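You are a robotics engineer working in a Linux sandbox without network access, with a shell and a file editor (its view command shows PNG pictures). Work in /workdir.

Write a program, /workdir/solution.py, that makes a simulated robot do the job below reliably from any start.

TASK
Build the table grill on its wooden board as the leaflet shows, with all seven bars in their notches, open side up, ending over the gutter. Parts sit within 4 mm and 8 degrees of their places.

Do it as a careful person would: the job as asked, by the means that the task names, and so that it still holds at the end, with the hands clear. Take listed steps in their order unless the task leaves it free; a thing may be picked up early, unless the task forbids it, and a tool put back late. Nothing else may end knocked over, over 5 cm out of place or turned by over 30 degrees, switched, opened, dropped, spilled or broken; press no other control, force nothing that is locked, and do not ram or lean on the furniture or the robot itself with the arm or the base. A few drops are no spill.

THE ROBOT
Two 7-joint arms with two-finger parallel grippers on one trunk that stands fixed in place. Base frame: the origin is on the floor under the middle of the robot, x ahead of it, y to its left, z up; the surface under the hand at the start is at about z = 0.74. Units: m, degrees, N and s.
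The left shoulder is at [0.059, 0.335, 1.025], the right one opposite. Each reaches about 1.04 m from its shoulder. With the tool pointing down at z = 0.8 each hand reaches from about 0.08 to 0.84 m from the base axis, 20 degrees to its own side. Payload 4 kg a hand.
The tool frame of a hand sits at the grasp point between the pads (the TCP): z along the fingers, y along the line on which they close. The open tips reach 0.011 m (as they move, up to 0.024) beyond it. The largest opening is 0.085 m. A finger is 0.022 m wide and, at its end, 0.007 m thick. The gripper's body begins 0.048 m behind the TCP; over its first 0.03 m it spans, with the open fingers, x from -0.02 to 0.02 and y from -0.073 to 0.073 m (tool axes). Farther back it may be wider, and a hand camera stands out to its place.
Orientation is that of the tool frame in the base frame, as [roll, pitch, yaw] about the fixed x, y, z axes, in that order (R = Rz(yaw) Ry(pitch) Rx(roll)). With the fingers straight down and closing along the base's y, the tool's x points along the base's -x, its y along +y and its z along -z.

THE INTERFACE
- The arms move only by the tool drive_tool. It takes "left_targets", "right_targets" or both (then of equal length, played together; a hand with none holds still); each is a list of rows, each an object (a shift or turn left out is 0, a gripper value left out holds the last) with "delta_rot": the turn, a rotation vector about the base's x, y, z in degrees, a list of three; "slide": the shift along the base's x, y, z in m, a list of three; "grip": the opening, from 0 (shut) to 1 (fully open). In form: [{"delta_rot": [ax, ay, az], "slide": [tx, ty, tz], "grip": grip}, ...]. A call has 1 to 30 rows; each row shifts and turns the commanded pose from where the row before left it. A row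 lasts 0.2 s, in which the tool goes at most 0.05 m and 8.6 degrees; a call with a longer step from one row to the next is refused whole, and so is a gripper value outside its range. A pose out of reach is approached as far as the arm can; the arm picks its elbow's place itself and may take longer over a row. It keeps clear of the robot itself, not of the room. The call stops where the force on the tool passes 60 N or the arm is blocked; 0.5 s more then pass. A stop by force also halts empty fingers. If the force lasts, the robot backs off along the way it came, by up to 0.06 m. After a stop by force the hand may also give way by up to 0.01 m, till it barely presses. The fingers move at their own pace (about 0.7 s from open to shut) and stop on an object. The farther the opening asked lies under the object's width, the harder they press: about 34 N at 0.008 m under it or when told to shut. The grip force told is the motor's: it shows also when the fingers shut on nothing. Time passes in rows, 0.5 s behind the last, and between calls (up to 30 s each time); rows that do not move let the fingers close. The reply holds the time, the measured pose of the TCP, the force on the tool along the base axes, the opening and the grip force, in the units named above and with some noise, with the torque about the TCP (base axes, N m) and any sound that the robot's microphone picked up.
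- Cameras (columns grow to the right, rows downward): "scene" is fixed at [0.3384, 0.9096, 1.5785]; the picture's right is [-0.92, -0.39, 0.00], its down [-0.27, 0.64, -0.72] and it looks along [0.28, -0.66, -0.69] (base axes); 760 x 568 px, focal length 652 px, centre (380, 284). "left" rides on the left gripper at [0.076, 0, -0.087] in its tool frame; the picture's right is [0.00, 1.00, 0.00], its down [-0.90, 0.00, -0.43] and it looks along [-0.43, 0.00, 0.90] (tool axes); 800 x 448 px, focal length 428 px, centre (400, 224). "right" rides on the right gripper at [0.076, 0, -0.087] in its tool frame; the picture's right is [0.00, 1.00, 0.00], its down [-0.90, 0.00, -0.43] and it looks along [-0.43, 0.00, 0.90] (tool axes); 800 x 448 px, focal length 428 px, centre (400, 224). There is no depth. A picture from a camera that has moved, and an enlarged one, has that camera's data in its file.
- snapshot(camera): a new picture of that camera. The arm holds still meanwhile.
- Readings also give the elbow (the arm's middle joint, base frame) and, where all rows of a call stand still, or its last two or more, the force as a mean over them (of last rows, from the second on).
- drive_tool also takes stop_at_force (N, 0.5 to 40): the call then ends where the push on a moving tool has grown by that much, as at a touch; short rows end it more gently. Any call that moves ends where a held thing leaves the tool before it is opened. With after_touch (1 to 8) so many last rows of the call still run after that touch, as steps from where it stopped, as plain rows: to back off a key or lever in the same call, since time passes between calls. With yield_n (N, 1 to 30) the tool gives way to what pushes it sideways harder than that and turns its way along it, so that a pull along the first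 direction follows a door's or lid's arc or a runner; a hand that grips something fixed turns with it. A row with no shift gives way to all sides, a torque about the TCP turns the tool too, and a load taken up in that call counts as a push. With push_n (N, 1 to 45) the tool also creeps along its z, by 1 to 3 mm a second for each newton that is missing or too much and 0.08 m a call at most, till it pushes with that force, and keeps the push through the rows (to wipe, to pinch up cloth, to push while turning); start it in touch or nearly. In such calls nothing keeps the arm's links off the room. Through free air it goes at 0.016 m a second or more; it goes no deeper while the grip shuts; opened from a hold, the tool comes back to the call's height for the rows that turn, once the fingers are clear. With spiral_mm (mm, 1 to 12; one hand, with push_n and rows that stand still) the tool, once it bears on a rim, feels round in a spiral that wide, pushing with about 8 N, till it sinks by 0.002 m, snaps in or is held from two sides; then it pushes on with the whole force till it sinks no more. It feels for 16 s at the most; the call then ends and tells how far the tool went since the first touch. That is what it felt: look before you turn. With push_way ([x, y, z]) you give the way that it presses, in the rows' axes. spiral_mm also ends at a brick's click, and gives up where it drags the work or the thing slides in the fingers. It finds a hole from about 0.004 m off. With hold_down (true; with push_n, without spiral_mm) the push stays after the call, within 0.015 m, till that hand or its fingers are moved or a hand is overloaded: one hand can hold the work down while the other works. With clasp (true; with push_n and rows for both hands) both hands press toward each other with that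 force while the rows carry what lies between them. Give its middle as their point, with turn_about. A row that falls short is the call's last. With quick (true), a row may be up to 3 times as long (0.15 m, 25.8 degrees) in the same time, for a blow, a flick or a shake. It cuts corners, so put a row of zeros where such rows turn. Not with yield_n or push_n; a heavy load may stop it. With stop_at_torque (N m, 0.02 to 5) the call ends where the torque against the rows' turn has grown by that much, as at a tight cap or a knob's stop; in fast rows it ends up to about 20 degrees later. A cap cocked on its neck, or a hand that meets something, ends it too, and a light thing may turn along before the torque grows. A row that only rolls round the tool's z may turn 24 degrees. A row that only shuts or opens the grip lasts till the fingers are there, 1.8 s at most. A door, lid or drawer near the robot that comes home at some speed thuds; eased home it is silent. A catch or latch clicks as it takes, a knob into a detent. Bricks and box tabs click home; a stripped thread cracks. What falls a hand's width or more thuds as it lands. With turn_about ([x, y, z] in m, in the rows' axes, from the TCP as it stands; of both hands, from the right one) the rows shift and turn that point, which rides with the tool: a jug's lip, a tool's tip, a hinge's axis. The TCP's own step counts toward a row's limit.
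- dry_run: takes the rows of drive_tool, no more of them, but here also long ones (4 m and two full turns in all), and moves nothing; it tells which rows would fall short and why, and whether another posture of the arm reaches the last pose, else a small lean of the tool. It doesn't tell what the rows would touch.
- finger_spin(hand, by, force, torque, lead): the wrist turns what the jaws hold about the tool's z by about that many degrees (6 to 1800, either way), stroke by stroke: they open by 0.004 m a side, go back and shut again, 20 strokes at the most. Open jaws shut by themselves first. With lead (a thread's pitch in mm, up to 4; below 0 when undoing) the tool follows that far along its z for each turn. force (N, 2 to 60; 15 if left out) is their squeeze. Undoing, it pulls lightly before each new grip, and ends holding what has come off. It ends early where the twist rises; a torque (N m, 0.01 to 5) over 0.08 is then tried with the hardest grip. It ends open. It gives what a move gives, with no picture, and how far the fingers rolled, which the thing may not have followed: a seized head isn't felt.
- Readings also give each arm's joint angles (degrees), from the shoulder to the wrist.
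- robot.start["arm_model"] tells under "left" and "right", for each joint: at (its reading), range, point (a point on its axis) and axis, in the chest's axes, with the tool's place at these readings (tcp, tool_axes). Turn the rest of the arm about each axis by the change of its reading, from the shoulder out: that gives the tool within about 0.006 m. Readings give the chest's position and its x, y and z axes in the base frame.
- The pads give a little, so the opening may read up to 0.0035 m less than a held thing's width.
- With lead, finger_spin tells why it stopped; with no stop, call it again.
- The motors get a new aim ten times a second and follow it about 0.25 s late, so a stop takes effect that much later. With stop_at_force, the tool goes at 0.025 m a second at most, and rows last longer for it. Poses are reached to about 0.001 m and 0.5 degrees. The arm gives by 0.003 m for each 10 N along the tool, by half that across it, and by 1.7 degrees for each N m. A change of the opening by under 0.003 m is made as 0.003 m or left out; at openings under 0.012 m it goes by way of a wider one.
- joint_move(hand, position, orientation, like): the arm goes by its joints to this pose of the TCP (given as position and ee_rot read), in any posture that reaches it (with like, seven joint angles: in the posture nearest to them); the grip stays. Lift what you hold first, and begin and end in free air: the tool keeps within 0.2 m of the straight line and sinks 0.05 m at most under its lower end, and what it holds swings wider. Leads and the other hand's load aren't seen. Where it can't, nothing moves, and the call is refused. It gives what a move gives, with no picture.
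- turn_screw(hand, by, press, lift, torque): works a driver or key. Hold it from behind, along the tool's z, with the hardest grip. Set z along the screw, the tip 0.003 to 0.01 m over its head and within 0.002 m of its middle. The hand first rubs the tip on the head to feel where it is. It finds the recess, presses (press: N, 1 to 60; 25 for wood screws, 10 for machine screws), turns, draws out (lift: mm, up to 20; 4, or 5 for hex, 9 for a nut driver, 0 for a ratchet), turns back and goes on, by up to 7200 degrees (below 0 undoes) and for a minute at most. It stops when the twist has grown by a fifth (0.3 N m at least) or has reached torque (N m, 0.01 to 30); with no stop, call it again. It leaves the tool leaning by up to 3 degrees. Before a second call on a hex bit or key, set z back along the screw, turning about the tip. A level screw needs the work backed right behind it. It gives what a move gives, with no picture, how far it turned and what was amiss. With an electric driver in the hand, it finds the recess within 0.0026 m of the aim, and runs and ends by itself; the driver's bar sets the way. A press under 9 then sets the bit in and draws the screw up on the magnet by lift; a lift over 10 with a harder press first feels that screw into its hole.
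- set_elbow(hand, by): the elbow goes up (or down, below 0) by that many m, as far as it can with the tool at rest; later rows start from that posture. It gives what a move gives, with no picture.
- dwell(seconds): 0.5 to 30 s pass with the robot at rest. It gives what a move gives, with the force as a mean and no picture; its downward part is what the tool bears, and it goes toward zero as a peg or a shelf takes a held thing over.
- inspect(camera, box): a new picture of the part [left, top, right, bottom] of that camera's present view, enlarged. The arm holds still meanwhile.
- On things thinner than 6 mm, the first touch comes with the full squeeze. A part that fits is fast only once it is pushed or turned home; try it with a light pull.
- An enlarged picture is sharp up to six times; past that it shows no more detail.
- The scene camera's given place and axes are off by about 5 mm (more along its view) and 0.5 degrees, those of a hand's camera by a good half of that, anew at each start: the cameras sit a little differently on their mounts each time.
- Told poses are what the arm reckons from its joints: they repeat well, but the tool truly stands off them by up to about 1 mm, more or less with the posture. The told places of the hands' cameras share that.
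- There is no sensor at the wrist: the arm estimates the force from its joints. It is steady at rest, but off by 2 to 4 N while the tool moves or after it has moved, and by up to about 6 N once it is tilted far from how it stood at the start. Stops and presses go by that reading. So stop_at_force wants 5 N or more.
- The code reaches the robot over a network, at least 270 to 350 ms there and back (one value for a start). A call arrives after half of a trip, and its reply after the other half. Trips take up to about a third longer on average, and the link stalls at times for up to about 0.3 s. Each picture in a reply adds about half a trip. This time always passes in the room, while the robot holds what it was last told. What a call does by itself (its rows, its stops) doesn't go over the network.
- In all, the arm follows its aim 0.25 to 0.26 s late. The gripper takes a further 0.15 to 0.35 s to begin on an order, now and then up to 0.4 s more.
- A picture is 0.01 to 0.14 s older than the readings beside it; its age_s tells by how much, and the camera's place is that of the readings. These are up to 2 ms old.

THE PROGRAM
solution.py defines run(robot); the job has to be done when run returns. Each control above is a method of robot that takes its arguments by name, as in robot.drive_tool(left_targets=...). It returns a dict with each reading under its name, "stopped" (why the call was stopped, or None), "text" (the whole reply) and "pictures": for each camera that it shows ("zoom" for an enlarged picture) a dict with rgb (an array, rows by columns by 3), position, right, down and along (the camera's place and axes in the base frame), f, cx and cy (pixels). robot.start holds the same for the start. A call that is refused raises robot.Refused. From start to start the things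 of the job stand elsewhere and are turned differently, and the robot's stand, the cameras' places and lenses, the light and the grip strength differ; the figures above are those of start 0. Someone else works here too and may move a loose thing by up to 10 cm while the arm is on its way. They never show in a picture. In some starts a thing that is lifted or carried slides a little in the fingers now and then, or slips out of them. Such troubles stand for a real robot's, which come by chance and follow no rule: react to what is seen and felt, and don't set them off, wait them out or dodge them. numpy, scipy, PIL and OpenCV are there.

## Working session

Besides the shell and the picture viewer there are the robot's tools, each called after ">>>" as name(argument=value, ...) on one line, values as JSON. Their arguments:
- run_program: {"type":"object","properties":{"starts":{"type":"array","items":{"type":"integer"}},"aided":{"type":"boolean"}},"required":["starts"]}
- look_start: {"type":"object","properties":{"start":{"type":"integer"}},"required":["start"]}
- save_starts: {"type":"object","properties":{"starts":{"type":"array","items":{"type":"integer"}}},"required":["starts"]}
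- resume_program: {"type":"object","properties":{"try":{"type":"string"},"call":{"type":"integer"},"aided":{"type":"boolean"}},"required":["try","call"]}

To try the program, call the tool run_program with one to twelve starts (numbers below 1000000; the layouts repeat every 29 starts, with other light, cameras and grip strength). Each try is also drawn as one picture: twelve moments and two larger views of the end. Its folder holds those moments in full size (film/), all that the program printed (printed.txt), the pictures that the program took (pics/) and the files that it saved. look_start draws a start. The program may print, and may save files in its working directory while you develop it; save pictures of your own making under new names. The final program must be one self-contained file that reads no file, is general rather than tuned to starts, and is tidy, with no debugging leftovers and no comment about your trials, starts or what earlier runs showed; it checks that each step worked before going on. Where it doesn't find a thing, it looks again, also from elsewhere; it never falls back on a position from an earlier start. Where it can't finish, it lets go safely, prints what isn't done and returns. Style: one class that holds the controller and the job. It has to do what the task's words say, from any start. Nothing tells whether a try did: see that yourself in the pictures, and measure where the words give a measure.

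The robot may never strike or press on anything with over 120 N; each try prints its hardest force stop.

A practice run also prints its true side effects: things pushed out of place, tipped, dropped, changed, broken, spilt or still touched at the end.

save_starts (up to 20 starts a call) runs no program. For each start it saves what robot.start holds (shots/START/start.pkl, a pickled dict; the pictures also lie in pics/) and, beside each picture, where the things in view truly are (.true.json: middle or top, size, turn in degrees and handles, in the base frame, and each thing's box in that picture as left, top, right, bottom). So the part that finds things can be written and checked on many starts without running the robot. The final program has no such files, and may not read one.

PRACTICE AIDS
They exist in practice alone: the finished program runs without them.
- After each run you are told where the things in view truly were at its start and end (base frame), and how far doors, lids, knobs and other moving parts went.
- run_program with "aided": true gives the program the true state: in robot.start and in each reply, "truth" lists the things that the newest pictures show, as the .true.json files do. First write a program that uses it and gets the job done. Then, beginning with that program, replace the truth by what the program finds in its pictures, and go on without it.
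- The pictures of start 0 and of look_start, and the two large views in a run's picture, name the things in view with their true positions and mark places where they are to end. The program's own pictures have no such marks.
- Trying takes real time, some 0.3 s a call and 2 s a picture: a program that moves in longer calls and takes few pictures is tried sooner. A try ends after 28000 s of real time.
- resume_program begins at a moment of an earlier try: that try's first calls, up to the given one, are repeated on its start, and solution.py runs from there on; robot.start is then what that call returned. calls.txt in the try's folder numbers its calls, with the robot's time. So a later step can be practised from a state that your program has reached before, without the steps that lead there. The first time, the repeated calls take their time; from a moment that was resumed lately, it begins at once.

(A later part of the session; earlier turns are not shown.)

View /workdir/tmp/m1.png

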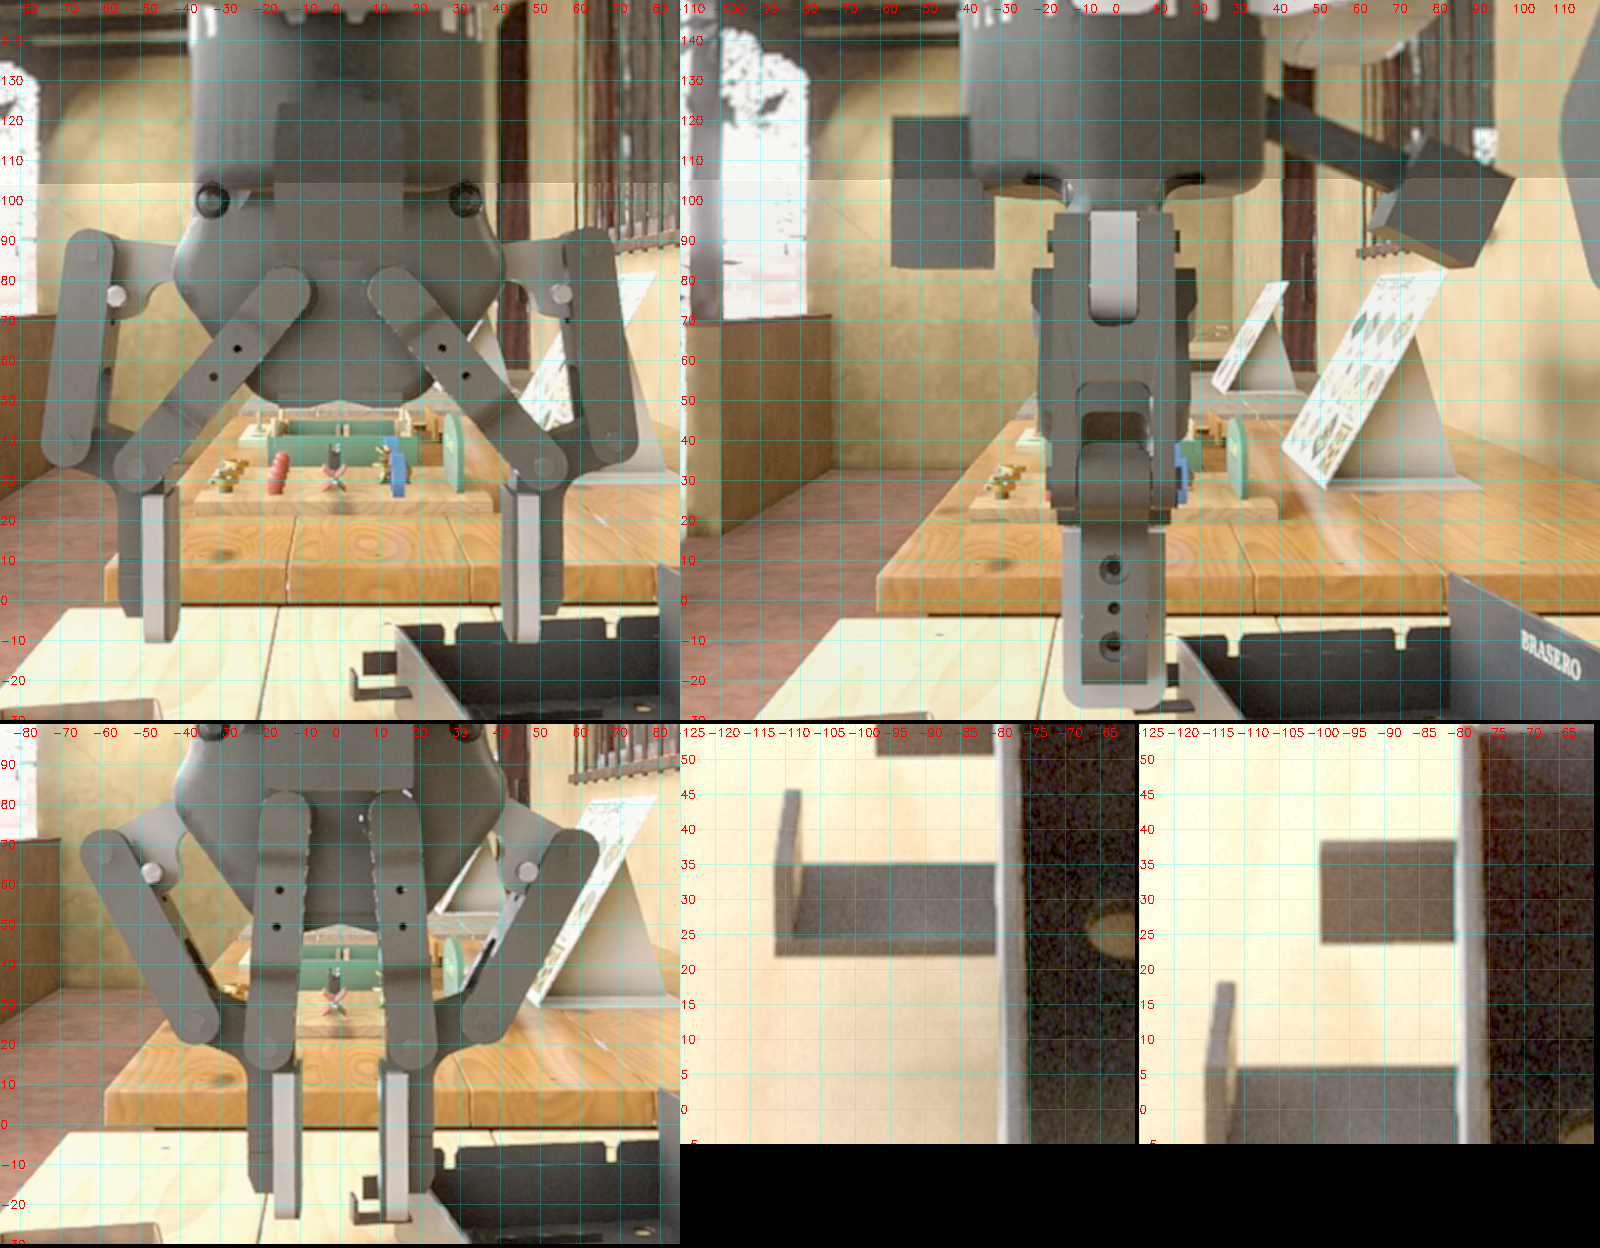

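```bash
cd /workdir && ls && ls src runs && cat src/p0_head.py src/p1_shapes.py
```

```text
dev.py
devcal.py
explore_base.py
pics
py
rect.py
runs
shots
solution.py
src
start0
t
tmp
tools.py
runs:
002_start0
003_start0
004_start0
005_start13

src:
p0_head.py
p1_shapes.py
p2_vision.py
"""Builds the table grill: legs, fire pan, ember pan, gutter, rails and bars, in the leaflet's order.

Every part is known by its shape. The hand cameras find the parts by colour and fit the shapes to
the pictures' edges, on the table, in the hand and in their seats. Poses are 4 x 4 matrices in the
base frame (m); shapes are given in mm.
"""
import itertools
from functools import lru_cache
from types import SimpleNamespace

import cv2
import numpy as np
from scipy.spatial import ConvexHull
from scipy.spatial.transform import Rotation

MM = 0.001
DEG = np.pi / 180
TABLE = 0.74
UP = np.array([0.0, 0.0, 1.0])
HANDS = ("left", "right")


# ---------------------------------------------------------------- poses

def frame(position=(0, 0, 0), axes=np.eye(3)):
    pose = np.eye(4)
    pose[:3, :3], pose[:3, 3] = axes, position
    return pose


def shift(x=0.0, y=0.0, z=0.0):
    return frame((x, y, z))


def turn(axis, degrees):
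    return frame(axes=Rotation.from_euler(axis, degrees, degrees=True).as_matrix())


def twist(x):
    """The pose of a shift x[:3] and a rotation vector x[3:]."""
    return frame(x[:3], cv2.Rodrigues(np.asarray(x[3:6], float))[0])


def inverse(pose):
    return frame(-pose[:3, 3] @ pose[:3, :3], pose[:3, :3].T)


def carry(pose, points):
    return np.asarray(points) @ pose[:3, :3].T + pose[:3, 3]


def unit(vector):
    vector = np.asarray(vector, float)
    return vector / np.maximum(np.linalg.norm(vector, axis=-1, keepdims=True), 1e-12)


def heading(pose):
    return np.degrees(np.arctan2(pose[1, 0], pose[0, 0]))


def rotation_between(a, b):
    """The rotation vector (degrees, base axes) that turns pose a into pose b."""
    return Rotation.from_matrix(b[:3, :3] @ a[:3, :3].T).as_rotvec(degrees=True)


def spread(x=0.0, y=0.0, z=0.0, roll=0.0, pitch=0.0, yaw=0.0):
    """Standard deviations of a pose, from mm and degrees."""
    return np.array([x * MM, y * MM, z * MM, roll * DEG, pitch * DEG, yaw * DEG])


# ---------------------------------------------------------------- shapes

def box(x0, x1, y0, y1, z0, z1):
    return np.array(list(itertools.product((x0, x1), (y0, y1), (z0, z1))), float)


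def prism(outline, axis, low, high):
    return np.array([np.insert(np.array(point, float), axis, end) for point in outline for end in (low, high)])


def ring(radius, z, x=0.0, y=0.0, count=24):
    angles = np.arange(count) * 2 * np.pi / count
    return np.c_[x + radius * np.cos(angles), y + radius * np.sin(angles), np.full(count, z)]


def lathe(*profile):
    return np.vstack([ring(radius, z) for radius, z in profile])


def mirrored(pieces, axis):
    return pieces + [piece * np.where(np.arange(3) == axis, -1, 1) for piece in pieces]


def tray(length, width, height, wall):
    """An open box with cut corners, as its floor and walls."""
    x, y, cut = length / 2, width / 2, 1.5
    side = prism([(-x + cut, y), (x - cut, y), (x, y - cut), (x, y - wall), (-x, y - wall), (-x, y - cut)],
                 2, 0, height)
    end = box(x - wall, x, wall - y, y - wall, 0, height)
    return [box(wall - x, x - wall, wall - y, y - wall, 0, wall)] + mirrored([side], 1) + mirrored([end], 0)


def faces_and_edges(corners):
    """The planes of a convex piece, and its edges as (start, end, the two faces' normals)."""
    hull = ConvexHull(corners)
    planes = hull.equations
    edges = []
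    for i, neighbours in enumerate(hull.neighbors):
        for j in neighbours[neighbours > i]:
            if planes[i, :3] @ planes[j, :3] < 0.9999:
                a, b = corners[np.intersect1d(hull.simplices[i], hull.simplices[j])]
                edges.append((a, b, planes[[i, j], :3]))
    return planes[np.unique(planes.round(5) + 0.0, axis=0, return_index=True)[1]], edges


def depth_outside(planes, points):
    """How far points lie outside the nearest of some convex pieces (below 0 inside)."""
    return np.min([(points @ piece[:, :3].T + piece[:, 3]).max(-1) for piece in planes], axis=0)


def make_shape(pieces, marks=(), pitch=1.5):
    """A shape from convex pieces and from closed lines drawn on level faces, with points along its edges."""
    hulls = [faces_and_edges(piece * MM) for piece in pieces]
    planes = [hull[0] for hull in hulls]
    lines = [(a * MM, b * MM, np.array([UP, UP])) for mark in marks for a, b in zip(mark, np.roll(mark, 1, 0))]
    points, tangents, normals = [], [], []
    for a, b, pair in [edge for hull in hulls for edge in hull[1]] + lines:
        count = max(1, round(np.linalg.norm(b - a) / (pitch * MM)))
        points.append(a + np.outer((np.arange(count) + 0.5) / count, b - a))
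        tangents.append(np.tile(unit(b - a), (count, 1)))
        normals.append(np.tile(pair, (count, 1, 1)))
    points, tangents, normals = map(np.concatenate, (points, tangents, normals))
    outward = unit(normals.sum(1))
    across = np.cross(tangents, outward)
    angles = (np.arange(24) + 0.37) * np.pi / 12
    probes = points[:, None] + 0.3 * MM * (np.cos(angles)[:, None] * outward[:, None]
                                          + np.sin(angles)[:, None] * across[:, None])
    free = (depth_outside(planes, probes) > 0).sum(1)
    bend = np.einsum("ij,ij->i", normals[:, 0], normals[:, 1])
    drawn, rounded = bend > 0.99999, (bend > 0.9) & (bend <= 0.99999)
    keep = drawn | np.where(rounded, free >= 11, (free > 3) & (np.abs(free - 12) > 1))
    corners = np.vstack(pieces) * MM
    return SimpleNamespace(planes=planes, pieces=[piece * MM for piece in pieces], points=points[keep],
                           tangents=tangents[keep], normals=normals[keep], outward=outward[keep],
                           rounded=rounded[keep], drawn=drawn[keep], hollow=((free < 12) & ~rounded)[keep],
                           low=corners.min(0), high=corners.max(0))


HOLES = [(x, y) for x in (-105, 105) for y in (-60, 60)]
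NOTCHES = [33 * k for k in range(-3, 4)]


def board_shape():
    return make_shape([box(-135, 135, -90, 90, 0, 24)], [ring(5.4, 24, x, y) for x, y in HOLES], 2.0)


def leg_shape():
    pin = lathe((5, 20), (5, 30.8), (3.8, 32))
    return make_shape([lathe((8.5, -20), (9.5, -19), (9.5, 19), (8.5, 20))] + mirrored([pin], 2))


def pan_shape():
    """The fire pan: its back wall lies towards +y, the gutter's hooks towards -y."""
    outlines = [[(-77, 36), (-51.5, 36), (-51.5, 44), (-53.5, 48), (-77, 48)],
                [(-46.5, 36), (46.5, 36), (46.5, 44), (44.5, 48), (-44.5, 48), (-46.5, 44)],
                [(77, 36), (51.5, 36), (51.5, 44), (53.5, 48), (77, 48)]]
    side = [prism(outline, 0, 122, 125) for outline in outlines] + [
        box(122, 125, -77, 77, 0, 36), box(87, 90, -30, 30, 3, 8), box(72, 88, -109, -80, 7, 10),
        box(72, 88, -112, -109, 7, 22), box(113, 116, -100, -80, 10, 24)]
    pieces = [box(-122, 122, -77, 77, 0, 3), box(-125, 125, 77, 80, 0, 80), box(-125, 125, -80, -77, 0, 48)]
    return make_shape(pieces + mirrored(side, 0) + mirrored([box(-60, 60, 44, 47, 3, 8)], 1),
                      [ring(6, 3, x, y) for x, y in HOLES], 2.0)


def ember_shape():
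    stripes = [np.array([(x - 2, -26, 3), (x + 2, -26, 3), (x + 2, 26, 3), (x - 2, 26, 3)], float)
               for x in 16.5 * np.arange(-4, 5)]
    return make_shape(tray(170, 84, 24, 3), stripes, 2.0)


def rail_shape():
    body = prism([(-118, 0), (118, 0), (121, 4), (121, 26), (-121, 26), (-121, 4)], 1, -2, 2)
    teeth = [prism([(x + 4.5, 26), (x + 28.5, 26), (x + 22.5, 35), (x + 10.5, 35)], 1, -2, 2) for x in NOTCHES[:-1]]
    end = [prism([(103.5, 26), (121, 26), (121, 35), (109.5, 35)], 1, -2, 2), box(121, 132, -2, 2, 8, 20)]
    return make_shape([body] + teeth + mirrored(end, 0), pitch=1.2)


def rack_shape():
    posts = [box(62, 78, -21, 21, 8, 24)] + mirrored([box(62, 78, 27, 41, 8, 24)], 1)
    return make_shape([box(-80, 80, -42, 42, 0, 8)] + mirrored(posts, 0), pitch=3.0)


def bar_shape():
    side = [prism([(4, 0), (8, 6), (6, 6.6), (3.2, 2)], 0, -82, 82),
            prism([(8, 6), (8, 16), (6, 16), (6, 6.6)], 0, -82, 82)]
    return make_shape([prism([(-4, 0), (4, 0), (3.2, 2), (-3.2, 2)], 0, -82, 82)] + mirrored(side, 1), pitch=1.2)


SHAPES = dict(board=board_shape(), leg=leg_shape(), pan=pan_shape(), ember=ember_shape(),
              gutter=make_shape(tray(222, 26, 20, 2.5)), rail=rail_shape(), rack=rack_shape(), bar=bar_shape(),
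              block=make_shape([box(-100, 100, -20, 20, 0, 20)], [ring(6, 20, x) for x in (-75, -25, 25, 75)], 3.0))
```

```bash
cd /workdir && cat src/p2_vision.py dev.py tools.py devcal.py rect.py explore_base.py
```

```text
# ---------------------------------------------------------------- fitting shapes to pictures

BINS = 12
RANDOM = np.random.default_rng(0)


def make_view(picture, eye):
    """A picture with its camera's pose, its gradients and the distances to its edges, by direction."""
    smooth = cv2.GaussianBlur(picture["rgb"].astype(np.float32), (0, 0), 0.9)
    gx, gy = (cv2.Sobel(smooth, cv2.CV_32F, *order, scale=0.125) for order in ((1, 0), (0, 1)))
    xx, yy, xy = (gx * gx).mean(2), (gy * gy).mean(2), (gx * gy).mean(2)
    size, angle = np.sqrt(np.hypot(xx - yy, 2 * xy)), 0.5 * np.arctan2(2 * xy, xx - yy)
    faint = np.maximum(0.02 * (cv2.GaussianBlur(smooth.mean(2), (0, 0), 3) + 25), 2.5 * np.median(size))
    scaled = np.minimum(100 * size / faint, 20000)
    dx, dy = ((scaled * part(angle)).astype(np.int16) for part in (np.cos, np.sin))
    distances = np.empty((2, BINS) + size.shape, np.uint8)
    for strong, (low, high) in enumerate(((90, 140), (220, 300))):
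        edges = cv2.Canny(dx, dy, low, high, L2gradient=True) > 0
        for k in range(BINS):
            along = np.abs((angle / np.pi * BINS - k + BINS / 2) % BINS - BINS / 2) < 1.2
            distance = cv2.distanceTransform((~(edges & along)).astype(np.uint8), cv2.DIST_L2, 3)
            distances[strong, k] = np.minimum(distance * 4, 255)
    distances[..., [0, -1], :] = distances[..., [0, -1]] = 255
    return SimpleNamespace(rgb=picture["rgb"], eye=eye, f=picture["f"], gx=gx, gy=gy, faint=faint,
                           centre=np.array([picture["cx"], picture["cy"]]) - 0.5, distances=distances,
                           size=np.array(size.shape[::-1]), blockers=[])


def project(view, points):
    """The pixels of points that are given in the camera's frame."""
    return view.centre + view.f * points[..., :2] / np.maximum(points[..., 2:], 0.01)


def sample(image, pixels, mode=cv2.INTER_LINEAR):
    pixels = pixels.astype(np.float32)
    return cv2.remap(image, pixels[..., 0], pixels[..., 1], mode, borderMode=cv2.BORDER_REPLICATE)


def hidden(points, shape, pose):
    """Which points (camera frame) lie behind the shape at this pose (camera frame)."""
    back = inverse(pose)
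    eye = back[:3, 3]
    rays = points @ back[:3, :3].T
    covered = np.zeros(len(points), bool)
    with np.errstate(divide="ignore", invalid="ignore"):
        a, b = (shape.low - eye) / rays, (shape.high - eye) / rays
        near = np.flatnonzero(np.minimum(a, b).max(1).clip(0) <= np.maximum(a, b).min(1).clip(None, 1))
        for planes in shape.planes if len(near) else ():
            slope = rays[near] @ planes[:, :3].T + 1e-12
            meet = -(planes[:, :3] @ eye + planes[:, 3]) / slope
            covered[near] |= np.where(slope < 0, meet, 0).max(1) < np.where(slope > 0, meet, 1).min(1).clip(None, 1)
    return covered


def visible_edges(view, shape, pose, blockers):
    """The shape's edge points that show in the view, their normals in the picture and their weights.

    The shape's pose is in the camera's frame; blockers are (shape, pose in the base frame).
    """
    points = carry(pose, shape.points)
    facing = np.einsum("ijk,ik->ij", shape.normals @ pose[:3, :3].T, unit(points)) < 0
    outline = (facing[:, 0] != facing[:, 1]) & ~shape.hollow
    pixels = project(view, points)
    index = np.flatnonzero((outline | (facing.any(1) & ~shape.rounded)) & (points[:, 2] > 0.03)
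                           & ((pixels > 4) & (pixels < view.size - 5)).all(1))
    lifted = carry(pose, shape.points[index] + 0.4 * MM * shape.outward[index])
    covered = hidden(lifted, shape, pose)
    for other, place in list(blockers) + view.blockers:
        covered |= hidden(lifted, other, inverse(view.eye) @ place)
    index = index[~covered]
    along = project(view, points[index] + MM * shape.tangents[index] @ pose[:3, :3].T) - pixels[index]
    length = np.linalg.norm(along, axis=1) * points[index, 2] / (view.f * MM)
    weights = np.where(outline | shape.drawn, 1.0, np.where(shape.hollow, 0.25, 0.5))[index] * length.clip(0, 1)
    return index, unit(along)[:, ::-1] * (1, -1), weights


def linearise(term, x, free):
    """A term's visible edge points at the parameters x: where they show and how they move with x."""
    view, shape, place, blockers = term
    pose = place(x)
    index, normals, weights = visible_edges(view, shape, pose, blockers)
    points = carry(pose, shape.points[index])
    pixels = project(view, points)
    steps = np.eye(len(x))[free] * 1e-4
    slopes = np.stack([project(view, carry(place(x + step), shape.points[index])) - pixels for step in steps], -1) / 1e-4
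    bins = np.round(np.arctan2(normals[:, 1], normals[:, 0]) / np.pi * BINS).astype(int) % BINS
    return SimpleNamespace(view=view, pixels=pixels, normals=normals, weights=weights, slopes=slopes, bins=bins,
                           scale=view.f * MM / points[:, 2], points=shape.points[index])


def edge_match(edges, pixels, pick, blur):
    """How well (0 to 1) each of the picked edge points meets a picture's edge, were it at these pixels."""
    width, height = edges.view.size
    spots = np.rint(pixels).astype(np.int32)
    flat = (edges.bins[pick] * height + spots[..., 1].clip(0, height - 1)) * width + spots[..., 0].clip(0, width - 1)
    table = np.exp(-0.5 * (np.arange(256) / (4 * blur)) ** 2).astype(np.float32)
    table[255] = 0
    return sum(share * table[level.ravel()[flat]] for share, level in zip((0.6, 0.4), edges.view.distances))


def coarse_search(lines, offset, sigma):
    """The step of the parameters that brings most edge points onto edges, by ever narrower random trials."""
    total = sum(len(edges.weights) for edges in lines)
    picks = []
    for edges in lines:
        pull = (np.einsum("ij,ijk->ik", edges.normals, edges.slopes) ** 2) * edges.weights[:, None]
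        chance = (pull / (pull.sum(0) + 1e-9)).sum(1) + 1e-12
        count = int(np.ceil(400 * len(chance) / total))
        picks.append(RANDOM.choice(len(chance), count, p=chance / chance.sum()))
    sway = np.sqrt(np.mean(np.concatenate([(edges.slopes * sigma) ** 2 for edges in lines]).sum(1), axis=0))
    width = np.linalg.norm(sway)
    finest = max(0.9, 0.25 * np.mean(np.concatenate([edges.scale for edges in lines])))
    steps = np.vstack([np.zeros(len(sigma)), RANDOM.normal(size=(1500, len(sigma))) * sigma - offset])
    while True:
        width = max(0.55 * width, finest)
        blur = max(0.4 * width, finest)
        score = -0.004 * (((steps + offset) / sigma) ** 2).sum(1)
        for edges, pick in zip(lines, picks):
            moved = edges.pixels[pick] + (steps @ edges.slopes[pick].reshape(-1, len(sigma)).T).reshape(len(steps), -1, 2)
            score += edge_match(edges, moved, pick, blur).sum(1) / 400
        best = steps[np.argsort(-score)[:40]]
        if width <= finest:
            return best[0]
        jump = np.minimum(0.5 * width / (sway + 1e-9), 0.6) * sigma
        noise = RANDOM.normal(size=(600, len(sigma))) * (RANDOM.random((600, len(sigma))) < 0.6)
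        steps = np.vstack([best, np.repeat(best, 15, 0) + noise * jump])


def edge_offsets(edges):
    """For each edge point the distances (pixels) to the edges across it, and how clear each of them is."""
    view = edges.view
    reach = np.arange(-7, 7.1, 0.5)
    line = edges.pixels[:, None] + reach[:, None] * edges.normals[:, None]
    along = edges.normals[:, None, ::-1] * (1, -1)
    gx, gy = (sum(sample(image, line + k * along) for k in (-1.5, 0, 1.5)) / 3 for image in (view.gx, view.gy))
    nx, ny = edges.normals[:, 0, None, None], edges.normals[:, 1, None, None]
    across, lengthwise = (np.sqrt((part ** 2).mean(2)) for part in (gx * nx + gy * ny, gx * ny - gy * nx))
    before, here, after = across[:, :-2], across[:, 1:-1], across[:, 2:]
    peak = (here > before) & (here >= after) & (here > 2 * lengthwise[:, 1:-1])
    strength = (here / sample(view.faint, line[:, 1:-1])) ** 2
    offsets = reach[1:-1] + np.where(peak, 0.25 * (before - after) / np.minimum(before - 2 * here + after, -1e-9), 0)
    return offsets, peak * strength / (strength + 3)


def fit(terms, sigma, search=True):
    """The parameters (about 0, with these standard deviations) at which the shapes fit their pictures best.

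    A term is (view, shape, function from the parameters to the shape's pose in the camera's frame,
    blockers). Also gives the share of the edges that were met, and the number of edge points in view.
    """
    free = np.flatnonzero(sigma)
    x, prior = np.zeros(len(sigma)), sigma[free]
    for stage in ("coarse", "coarse", "fine", "fine", "rate")[0 if search else 2:]:
        lines = [edges for edges in (linearise(term, x, free) for term in terms) if len(edges.weights) >= 8]
        if not lines:
            return x, 0.0, 0
        weights = np.concatenate([edges.weights for edges in lines])
        if stage == "coarse":
            x[free] += coarse_search(lines, x[free], prior)
        elif stage == "fine":
            offsets, clear = map(np.concatenate, zip(*map(edge_offsets, lines)))
            slopes = np.concatenate([np.einsum("ij,ijk->ik", edges.normals, edges.slopes) for edges in lines])
            noise = np.hypot(0.5, 0.15 * np.concatenate([edges.scale for edges in lines]))
            step = np.zeros(len(free))
            for slack in (2.0, 1.6, 1.3, 1.0, 1.0, 1.0):
                gaps = offsets - (slopes @ step)[:, None]
                belief = clear * np.exp(-0.5 * (gaps / (slack * noise[:, None])) ** 2)
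                belief *= (0.15 * weights / noise ** 2 / (belief.sum(1) + 0.15))[:, None]
                system = slopes.T * belief.sum(1) @ slopes + np.diag(prior ** -2)
                step = np.linalg.solve(system, slopes.T @ (belief * offsets).sum(1) - x[free] / prior ** 2)
            x[free] += step
    met = np.concatenate([edge_match(edges, edges.pixels, slice(None), max(1.2, 0.3 * edges.scale.mean()))
                          for edges in lines])
    return x, float(met @ weights ** 2 / (weights @ weights)), len(weights)


def fit_pose(views, shape, pose, sigma, blockers=(), pivot=None, search=True):
    """Fits a shape's pose; sigma holds along and about the axes of the frame pivot (else the shape's own)."""
    pivot = pose if pivot is None else pivot
    rest = inverse(pivot) @ pose
    terms = [(view, shape, lambda x, seen=inverse(view.eye) @ pivot: seen @ twist(x) @ rest, blockers)
             for view in views]
    x, quality, count = fit(terms, sigma, search)
    return SimpleNamespace(pose=pivot @ twist(x) @ rest, quality=quality, count=count, step=x)

import glob,time
from tools import *
_src=''.join(open(f).read() for f in sorted(glob.glob('/workdir/src/p*.py')))
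open('/workdir/tmp/lib.py','w').write(_src)
import sys; sys.path.insert(0,'/workdir/tmp')
from lib import *
def overlay(view,items,scale=1,crop=None,g=0.7,blockers=()):
    im=cv2.resize(gam(view.rgb,g),None,fx=scale,fy=scale,interpolation=cv2.INTER_CUBIC); allp=[]
    for k,(shape,pose) in enumerate(items):
        P=inverse(view.eye)@pose; idx,n,w=visible_edges(view,shape,P,[it for j,it in enumerate(items) if j!=k]+list(blockers))
        px=(project(view,carry(P,shape.points[idx]))+.5)*scale-.5; allp.append(px)
        for p,ww in zip(np.rint(px).astype(int),w): im[p[1],p[0]]=(0,255,0) if ww>.55 else (255,0,255)
    if crop is not None:
        px=np.vstack(allp)
        if len(px):
            lo=np.maximum(px.min(0)-crop,0).astype(int); hi=(px.max(0)+crop).astype(int); im=im[lo[1]:hi[1],lo[0]:hi[0]]
    return im
def fmt(T): 
    return '[%.1f %.1f %.1f | %.2f %.2f %.2f]'%(*(T[:3,3]*1000),*Rot.from_matrix(T[:3,:3]).as_euler('xyz',degrees=True))
def oldview(v,C=None,c=None): return make_view(v,frame(v['cc'] if c is None else c,v['Cc'] if C is None else C))
import pickle, json, numpy as np, cv2, glob, os
from PIL import Image
def load(s): return pickle.load(open(f'/workdir/shots/{s}/start.pkl','rb'))
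def truth(s):
    out=[]
    for c in('scene','left','right'):
        for t in json.load(open(f'/workdir/shots/{s}/pics/000_{c}.true.json'))['things']:
            if not any(o['name']==t['name'] and o['centre']==t['centre'] for o in out): out.append(t)
    return out
def montage(ims,cols,fn,scale=1.0):
    h=max(i.shape[0] for i in ims); w=max(i.shape[1] for i in ims)
    rows=(len(ims)+cols-1)//cols
    M=np.zeros((rows*h,cols*w,3),np.uint8)
    for k,i in enumerate(ims):
        M[k//cols*h:k//cols*h+i.shape[0],k%cols*w:k%cols*w+i.shape[1]]=i
    if scale!=1: M=cv2.resize(M,None,fx=scale,fy=scale,interpolation=cv2.INTER_AREA if scale<1 else cv2.INTER_CUBIC)
    Image.fromarray(M).save(fn)
def loadpic(fn):
    d=json.load(open(fn[:-4]+'.json')); d['rgb']=np.array(Image.open(fn).convert('RGB')); return d
from scipy.spatial.transform import Rotation as Rot
np.set_printoptions(suppress=True,linewidth=170,precision=4)
def loadlog(d): return pickle.load(open(f'/workdir/runs/{d}/log.pkl','rb'))
def gam(i,g=0.5): return (255*(i/255.)**g).astype(np.uint8)
from tools import *
from scipy.optimize import least_squares
import itertools
NM=np.array([[0,1,0],[-0.9030,0,-0.4297],[-0.4297,0,0.9030]]).T
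def views(L):
    V=[]
    for tag,S in L:
        if 'clock' in S: last=S
        for h,P in S.get('pictures',{}).items():
            if h=='scene': continue
            if h!='zoom': hand=h
            C=np.c_[P['right'],P['down'],P['along']]; U,_,Vt=np.linalg.svd(C); C=U@Vt
            V.append(dict(tag=tag,h=hand,zoom=h=='zoom',rgb=P['rgb'],C=C,c=np.array(P['position']),f=P['f'],cx=P['cx'],cy=P['cy'],
              R=Rot.from_euler('xyz',last[hand+'_ee_rot'],degrees=True).as_matrix(),p=np.array(last[hand+'_position']),w=last[hand+'_opening']))
    return V
def cam(v,x,src):
    if src=='cam': C,c=v['C'],v['c']
    else: C,c=v['R']@NM,v['p']+v['R']@[0.076,0,-0.087]
    return C@Rot.from_rotvec(x[3:6]).as_matrix(),c+C@x[:3]
def matches(V):
    sift=cv2.SIFT_create(contrastThreshold=0.01); F=[]
    for v in V:
        g=cv2.cvtColor(v['rgb'],cv2.COLOR_RGB2GRAY); m=np.full(g.shape,255,np.uint8); m[295:,40:260]=0; m[295:,540:760]=0
        k,d=sift.detectAndCompute(g,m); F.append((np.array([a.pt for a in k])-0.25+0.5,d))
    M=[]
    for i,j in itertools.combinations(range(len(V)),2):
        mm=cv2.BFMatcher().knnMatch(F[i][1],F[j][1],k=2)
        g=[a for a,b in mm if a.distance<0.75*b.distance]
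        if len(g)>5 and np.linalg.norm(V[i]['c']-V[j]['c'])>0.03: M.append((i,j,F[i][0][[a.queryIdx for a in g]],F[j][0][[a.trainIdx for a in g]]))
    return M
def rays(v,C,uv): 
    d=np.c_[(uv[:,0]-v['cx'])/v['f'],(uv[:,1]-v['cy'])/v['f'],np.ones(len(uv))]@C.T
    return d/np.linalg.norm(d,axis=1)[:,None]
def tri(V,M,cams):
    out=[]
    for i,j,a,b in M:
        (Ci,ci),(Cj,cj)=cams[i],cams[j]; da,db=rays(V[i],Ci,a),rays(V[j],Cj,b)
        n=np.cross(da,db); nn=np.linalg.norm(n,axis=1); gap=(n@(cj-ci))/nn
        t=np.einsum('ij,ij->i',np.cross(cj-ci,db),n)/nn**2
        X=ci+da*t[:,None]; out.append(np.c_[gap,X,nn])
    return np.vstack(out)
def solve(V,M,src,per=False):
    def cams(x):
        o=[]
        for k,v in enumerate(V):
            C,c=cam(v,x,src)
            if per: e=x[6+6*k:12+6*k]; C=Rot.from_rotvec(e[3:]).as_matrix()@C; c=c+e[:3]
            o.append((C,c))
        return o
    x=np.zeros(6+(6*len(V) if per else 0))
    for th in(0.012,0.004,0.002,0.0015):
        T=tri(V,M,cams(x)); ok=(abs(T[:,0])<th)&(T[:,3]>0.72)&(T[:,3]<0.85)&(T[:,4]>0.15); pl=ok&(abs(T[:,3]-0.74)<max(th*.8,0.003))
        def res(x):
            T=tri(V,M,cams(x)); r=np.r_[T[ok,0]/0.0004,((T[:,3]-0.74)*T[:,4])[pl]/0.0006]
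            r=np.sign(r)*np.sqrt(2*np.log1p(r*r/2))
            return np.r_[r,x[6:]/np.tile([5e-4]*3+[1e-3]*3,len(x)//6-1)] if per else r
        x=least_squares(res,x,x_scale=1e-3).x
    T=tri(V,M,cams(x)); print(src,per,'n',ok.sum(),pl.sum(),'x',np.round(x[:3]*1000,2),np.round(np.degrees(x[3:6]),3),'gap mad',np.median(abs(T[ok,0]))*1480,'z',np.median(T[pl,3]),np.median(abs(T[pl,3]-.74))*1480)
    if per: print(np.round(x[6:].reshape(-1,6)*[1000,1000,1000,57.3,57.3,57.3],2))
    return x,cams(x)
if __name__=='__main__':
    VV=views(loadlog('004_start0')); out={}
    for h in('left','right'):
        V=[v for v in VV if v['h']==h and not v['zoom']]; M=matches(V)
        for src in('cam','tool'): solve(V,M,src)
        x,cs=solve(V,M,'cam',True)
        for v,(C,c) in zip(V,cs): v['Cc'],v['cc']=C,c
        out[h]=x[:6]
    for v in VV:
        if v['zoom']: v['Cc'],v['cc']=v['C']@l['C'].T@l['Cc'],l['cc']+v['c']-l['c']
        else: l=v
    pickle.dump((VV,out),open('tmp/geo0.pkl','wb'))
from tools import *
def Rz(a): return Rot.from_euler('z',a,degrees=True).as_matrix()
def rect(vs,o,ex,ey,xr,yr,ppm=5,grid=10,g=0.6):
    xs=np.arange(xr[0],xr[1],1/ppm); ys=np.arange(yr[1],yr[0],-1/ppm)
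    X=np.array(o)+(xs[None,:,None]*np.array(ex)+ys[:,None,None]*np.array(ey))/1000
    out=np.zeros(X.shape[:2]+(3,),np.uint8)
    for v in vs:
        d=(X-v['cc'])@v['Cc']; u=(v['cx']+v['f']*d[...,0]/d[...,2]-.5).astype('f4'); w=(v['cy']+v['f']*d[...,1]/d[...,2]-.5).astype('f4')
        im=cv2.remap(v['rgb'],u,w,cv2.INTER_CUBIC); ok=(u>0)&(u<799)&(w>0)&(w<447); out[ok]=im[ok]
    out=gam(out,g); o2=out.copy()
    for x in range(int(np.ceil(xr[0]/grid))*grid,int(xr[1]),grid):
        c=int(round((x-xr[0])*ppm)); cv2.line(o2,(c,0),(c,out.shape[0]),(0,255,255),1)
    for y in range(int(np.ceil(yr[0]/grid))*grid,int(yr[1]),grid):
        c=int(round((yr[1]-y)*ppm)); cv2.line(o2,(0,c),(out.shape[1],c),(0,255,255),1)
    out=cv2.addWeighted(out,.75,o2,.25,0)
    for x in range(int(np.ceil(xr[0]/grid))*grid,int(xr[1]),grid):
        cv2.putText(out,str(x),(int((x-xr[0])*ppm)-8,12),0,.38,(255,0,0),1)
    for y in range(int(np.ceil(yr[0]/grid))*grid,int(yr[1]),grid):
        cv2.putText(out,str(y),(0,int((yr[1]-y)*ppm)+4),0,.38,(255,0,0),1)
    return out
def vstack(ims,fn):
    w=max(i.shape[1] for i in ims); Image.fromarray(np.vstack([np.pad(i,((0,4),(0,w-i.shape[1]),(0,0))) for i in ims])).save(fn)
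VV,_=pickle.load(open('tmp/geo0.pkl','rb'))
import numpy as np, json, pickle, time
from scipy.spatial.transform import Rotation as Rot
def Rz(a): return Rot.from_euler('z',a,degrees=True).as_matrix()
def Ry(a): return Rot.from_euler('y',a,degrees=True).as_matrix()
def Rx(a): return Rot.from_euler('x',a,degrees=True).as_matrix()
DOWN=np.diag([-1.,1,-1])
CAM=np.array([0.076,0,-0.087]); ALONG=np.array([-0.43,0,0.903])
SH={'left':np.array([0.059,0.335,1.025]),'right':np.array([0.059,-0.335,1.025])}
def swing(z):
    a=np.cross([0,0,-1.],z); s=np.linalg.norm(a)
    return Rot.from_rotvec(a/max(s,1e-9)*np.arctan2(s,-z[2]))
def split(R):
    sw=swing(R[:,2]); M=sw.inv().as_matrix()@R@DOWN
    return sw.as_rotvec(),np.degrees(np.arctan2(M[1,0],M[0,0]))
def join(rv,yaw): return Rot.from_rotvec(rv).as_matrix()@Rz(yaw)@DOWN
def ori(yaw,pitch=0,roll=0):
    "pitch>0: camera looks more level (camera side low); pitch=-25: camera looks straight down"
    return Rz(yaw)@Ry(-pitch)@Rx(roll)@DOWN
class B:
    def __init__(s,robot):
        s.r=robot; s.st=robot.start; s.log=[]; s.t0=time.time(); s.keep('start',s.st)
    def keep(s,tag,st):
        s.log.append((tag,st))
    def save(s): pickle.dump(s.log,open('log.pkl','wb'))
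    def pose(s,h):
        return np.array(s.st[h+'_position']),Rot.from_euler('xyz',s.st[h+'_ee_rot'],degrees=True).as_matrix()
    def az(s,h,p,R):
        w=p-0.3095*R[:,2]-SH[h]; return np.degrees(np.arctan2(w[1],w[0]))
    def move(s,h,p,R=None,grip=None,step=0.045,hold=1,**kw):
        p0,R0=s.pose(h); p=np.array(p,float)
        if R is None: R=R0
        r0,y0=split(R0); r1,y1=split(R)
        q7=s.st[h+'_joint angles'][6]; rel=180-q7 if h=='left' else 180+q7
        a0=s.az(h,p0,R0); y0=y0+360*round((a0+rel-y0)/360)
        a1=s.az(h,p,R); off=-20 if h=='left' else 20
        y1=a1+off+(y1-a1-off)%360
        if abs((y1-y0+180)%360-180)<3: y1=y0+(y1-y0+180)%360-180
        n=int(max(1,np.ceil(np.linalg.norm(p-p0)/step),np.ceil(np.hypot(y1-y0,np.degrees(np.linalg.norm(r1-r0)))/7)))
        rows=[];Rp=R0
        for i in range(1,n+1):
            Ri=join(r0+(r1-r0)*i/n,y0+(y1-y0)*i/n)
            rows.append(dict(slide=list((p-p0)/n),delta_rot=list(Rot.from_matrix(Ri@Rp.T).as_rotvec(degrees=True)))); Rp=Ri
        rows+=[dict(slide=[0,0,0]) for i in range(hold)]
        if grip is not None:
            for r in rows: r['grip']=grip
        for i in range(0,len(rows),30):
            s.st=s.r.drive_tool(**{h+'_targets':rows[i:i+30]},**kw); s.keep('move',s.st)
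        p1,R1=s.pose(h)
        print('move',h,np.round(p,4),'err',np.round((p1-p)*1000,1),np.round(Rot.from_matrix(R1@R.T).as_rotvec(degrees=True),2),s.st['stopped'],s.st[h+'_joint angles'],s.st[h+'_force'],s.st[h+'_torque'],s.st[h+'_opening'],s.st['clock'])
    def grip(s,h,w):
        s.st=s.r.drive_tool(**{h+'_targets':[dict(grip=w/0.085)]}); s.keep('grip',s.st)
        print('grip',w,s.st[h+'_opening'],s.st[h+'_gripper_force'],s.st[h+'_force'],s.st[h+'_torque'],s.st['stopped'],s.st['clock'])
    def snap(s,h,tag='snap'):
        r=s.r.snapshot(camera=h); s.keep(tag,r); s.last=r['pictures'][h]
        if h+'_position' in r: s.st=r
        return r
    def zoom(s,h,pt,k,tag='zoom'):
        P=s.last; d=np.array(pt)-P['position']; z=d@P['along']; u=P['cx']+P['f']*(d@P['right'])/z; v=P['cy']+P['f']*(d@P['down'])/z
        H,W=P['rgb'].shape[:2]; w=W/k/2; hh=H/k/2; u=np.clip(u,w,W-w); v=np.clip(v,hh,H-hh)
        r=s.r.inspect(camera=h,box=[int(u-w),int(v-hh),int(u+w),int(v+hh)]); s.keep(tag,r); return r
    def view(s,h,target,dist,R,tag='snap',zoom=(),up=0.2,**kw):
        a=R@(ALONG+up*np.array([0.903,0,0.43]))
        p=np.array(target)-a*dist-R@CAM
        s.move(h,p,R,**kw)
        s.snap(h,tag)
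        for pt,k in zoom: s.zoom(h,pt,k,tag+'_z')
```

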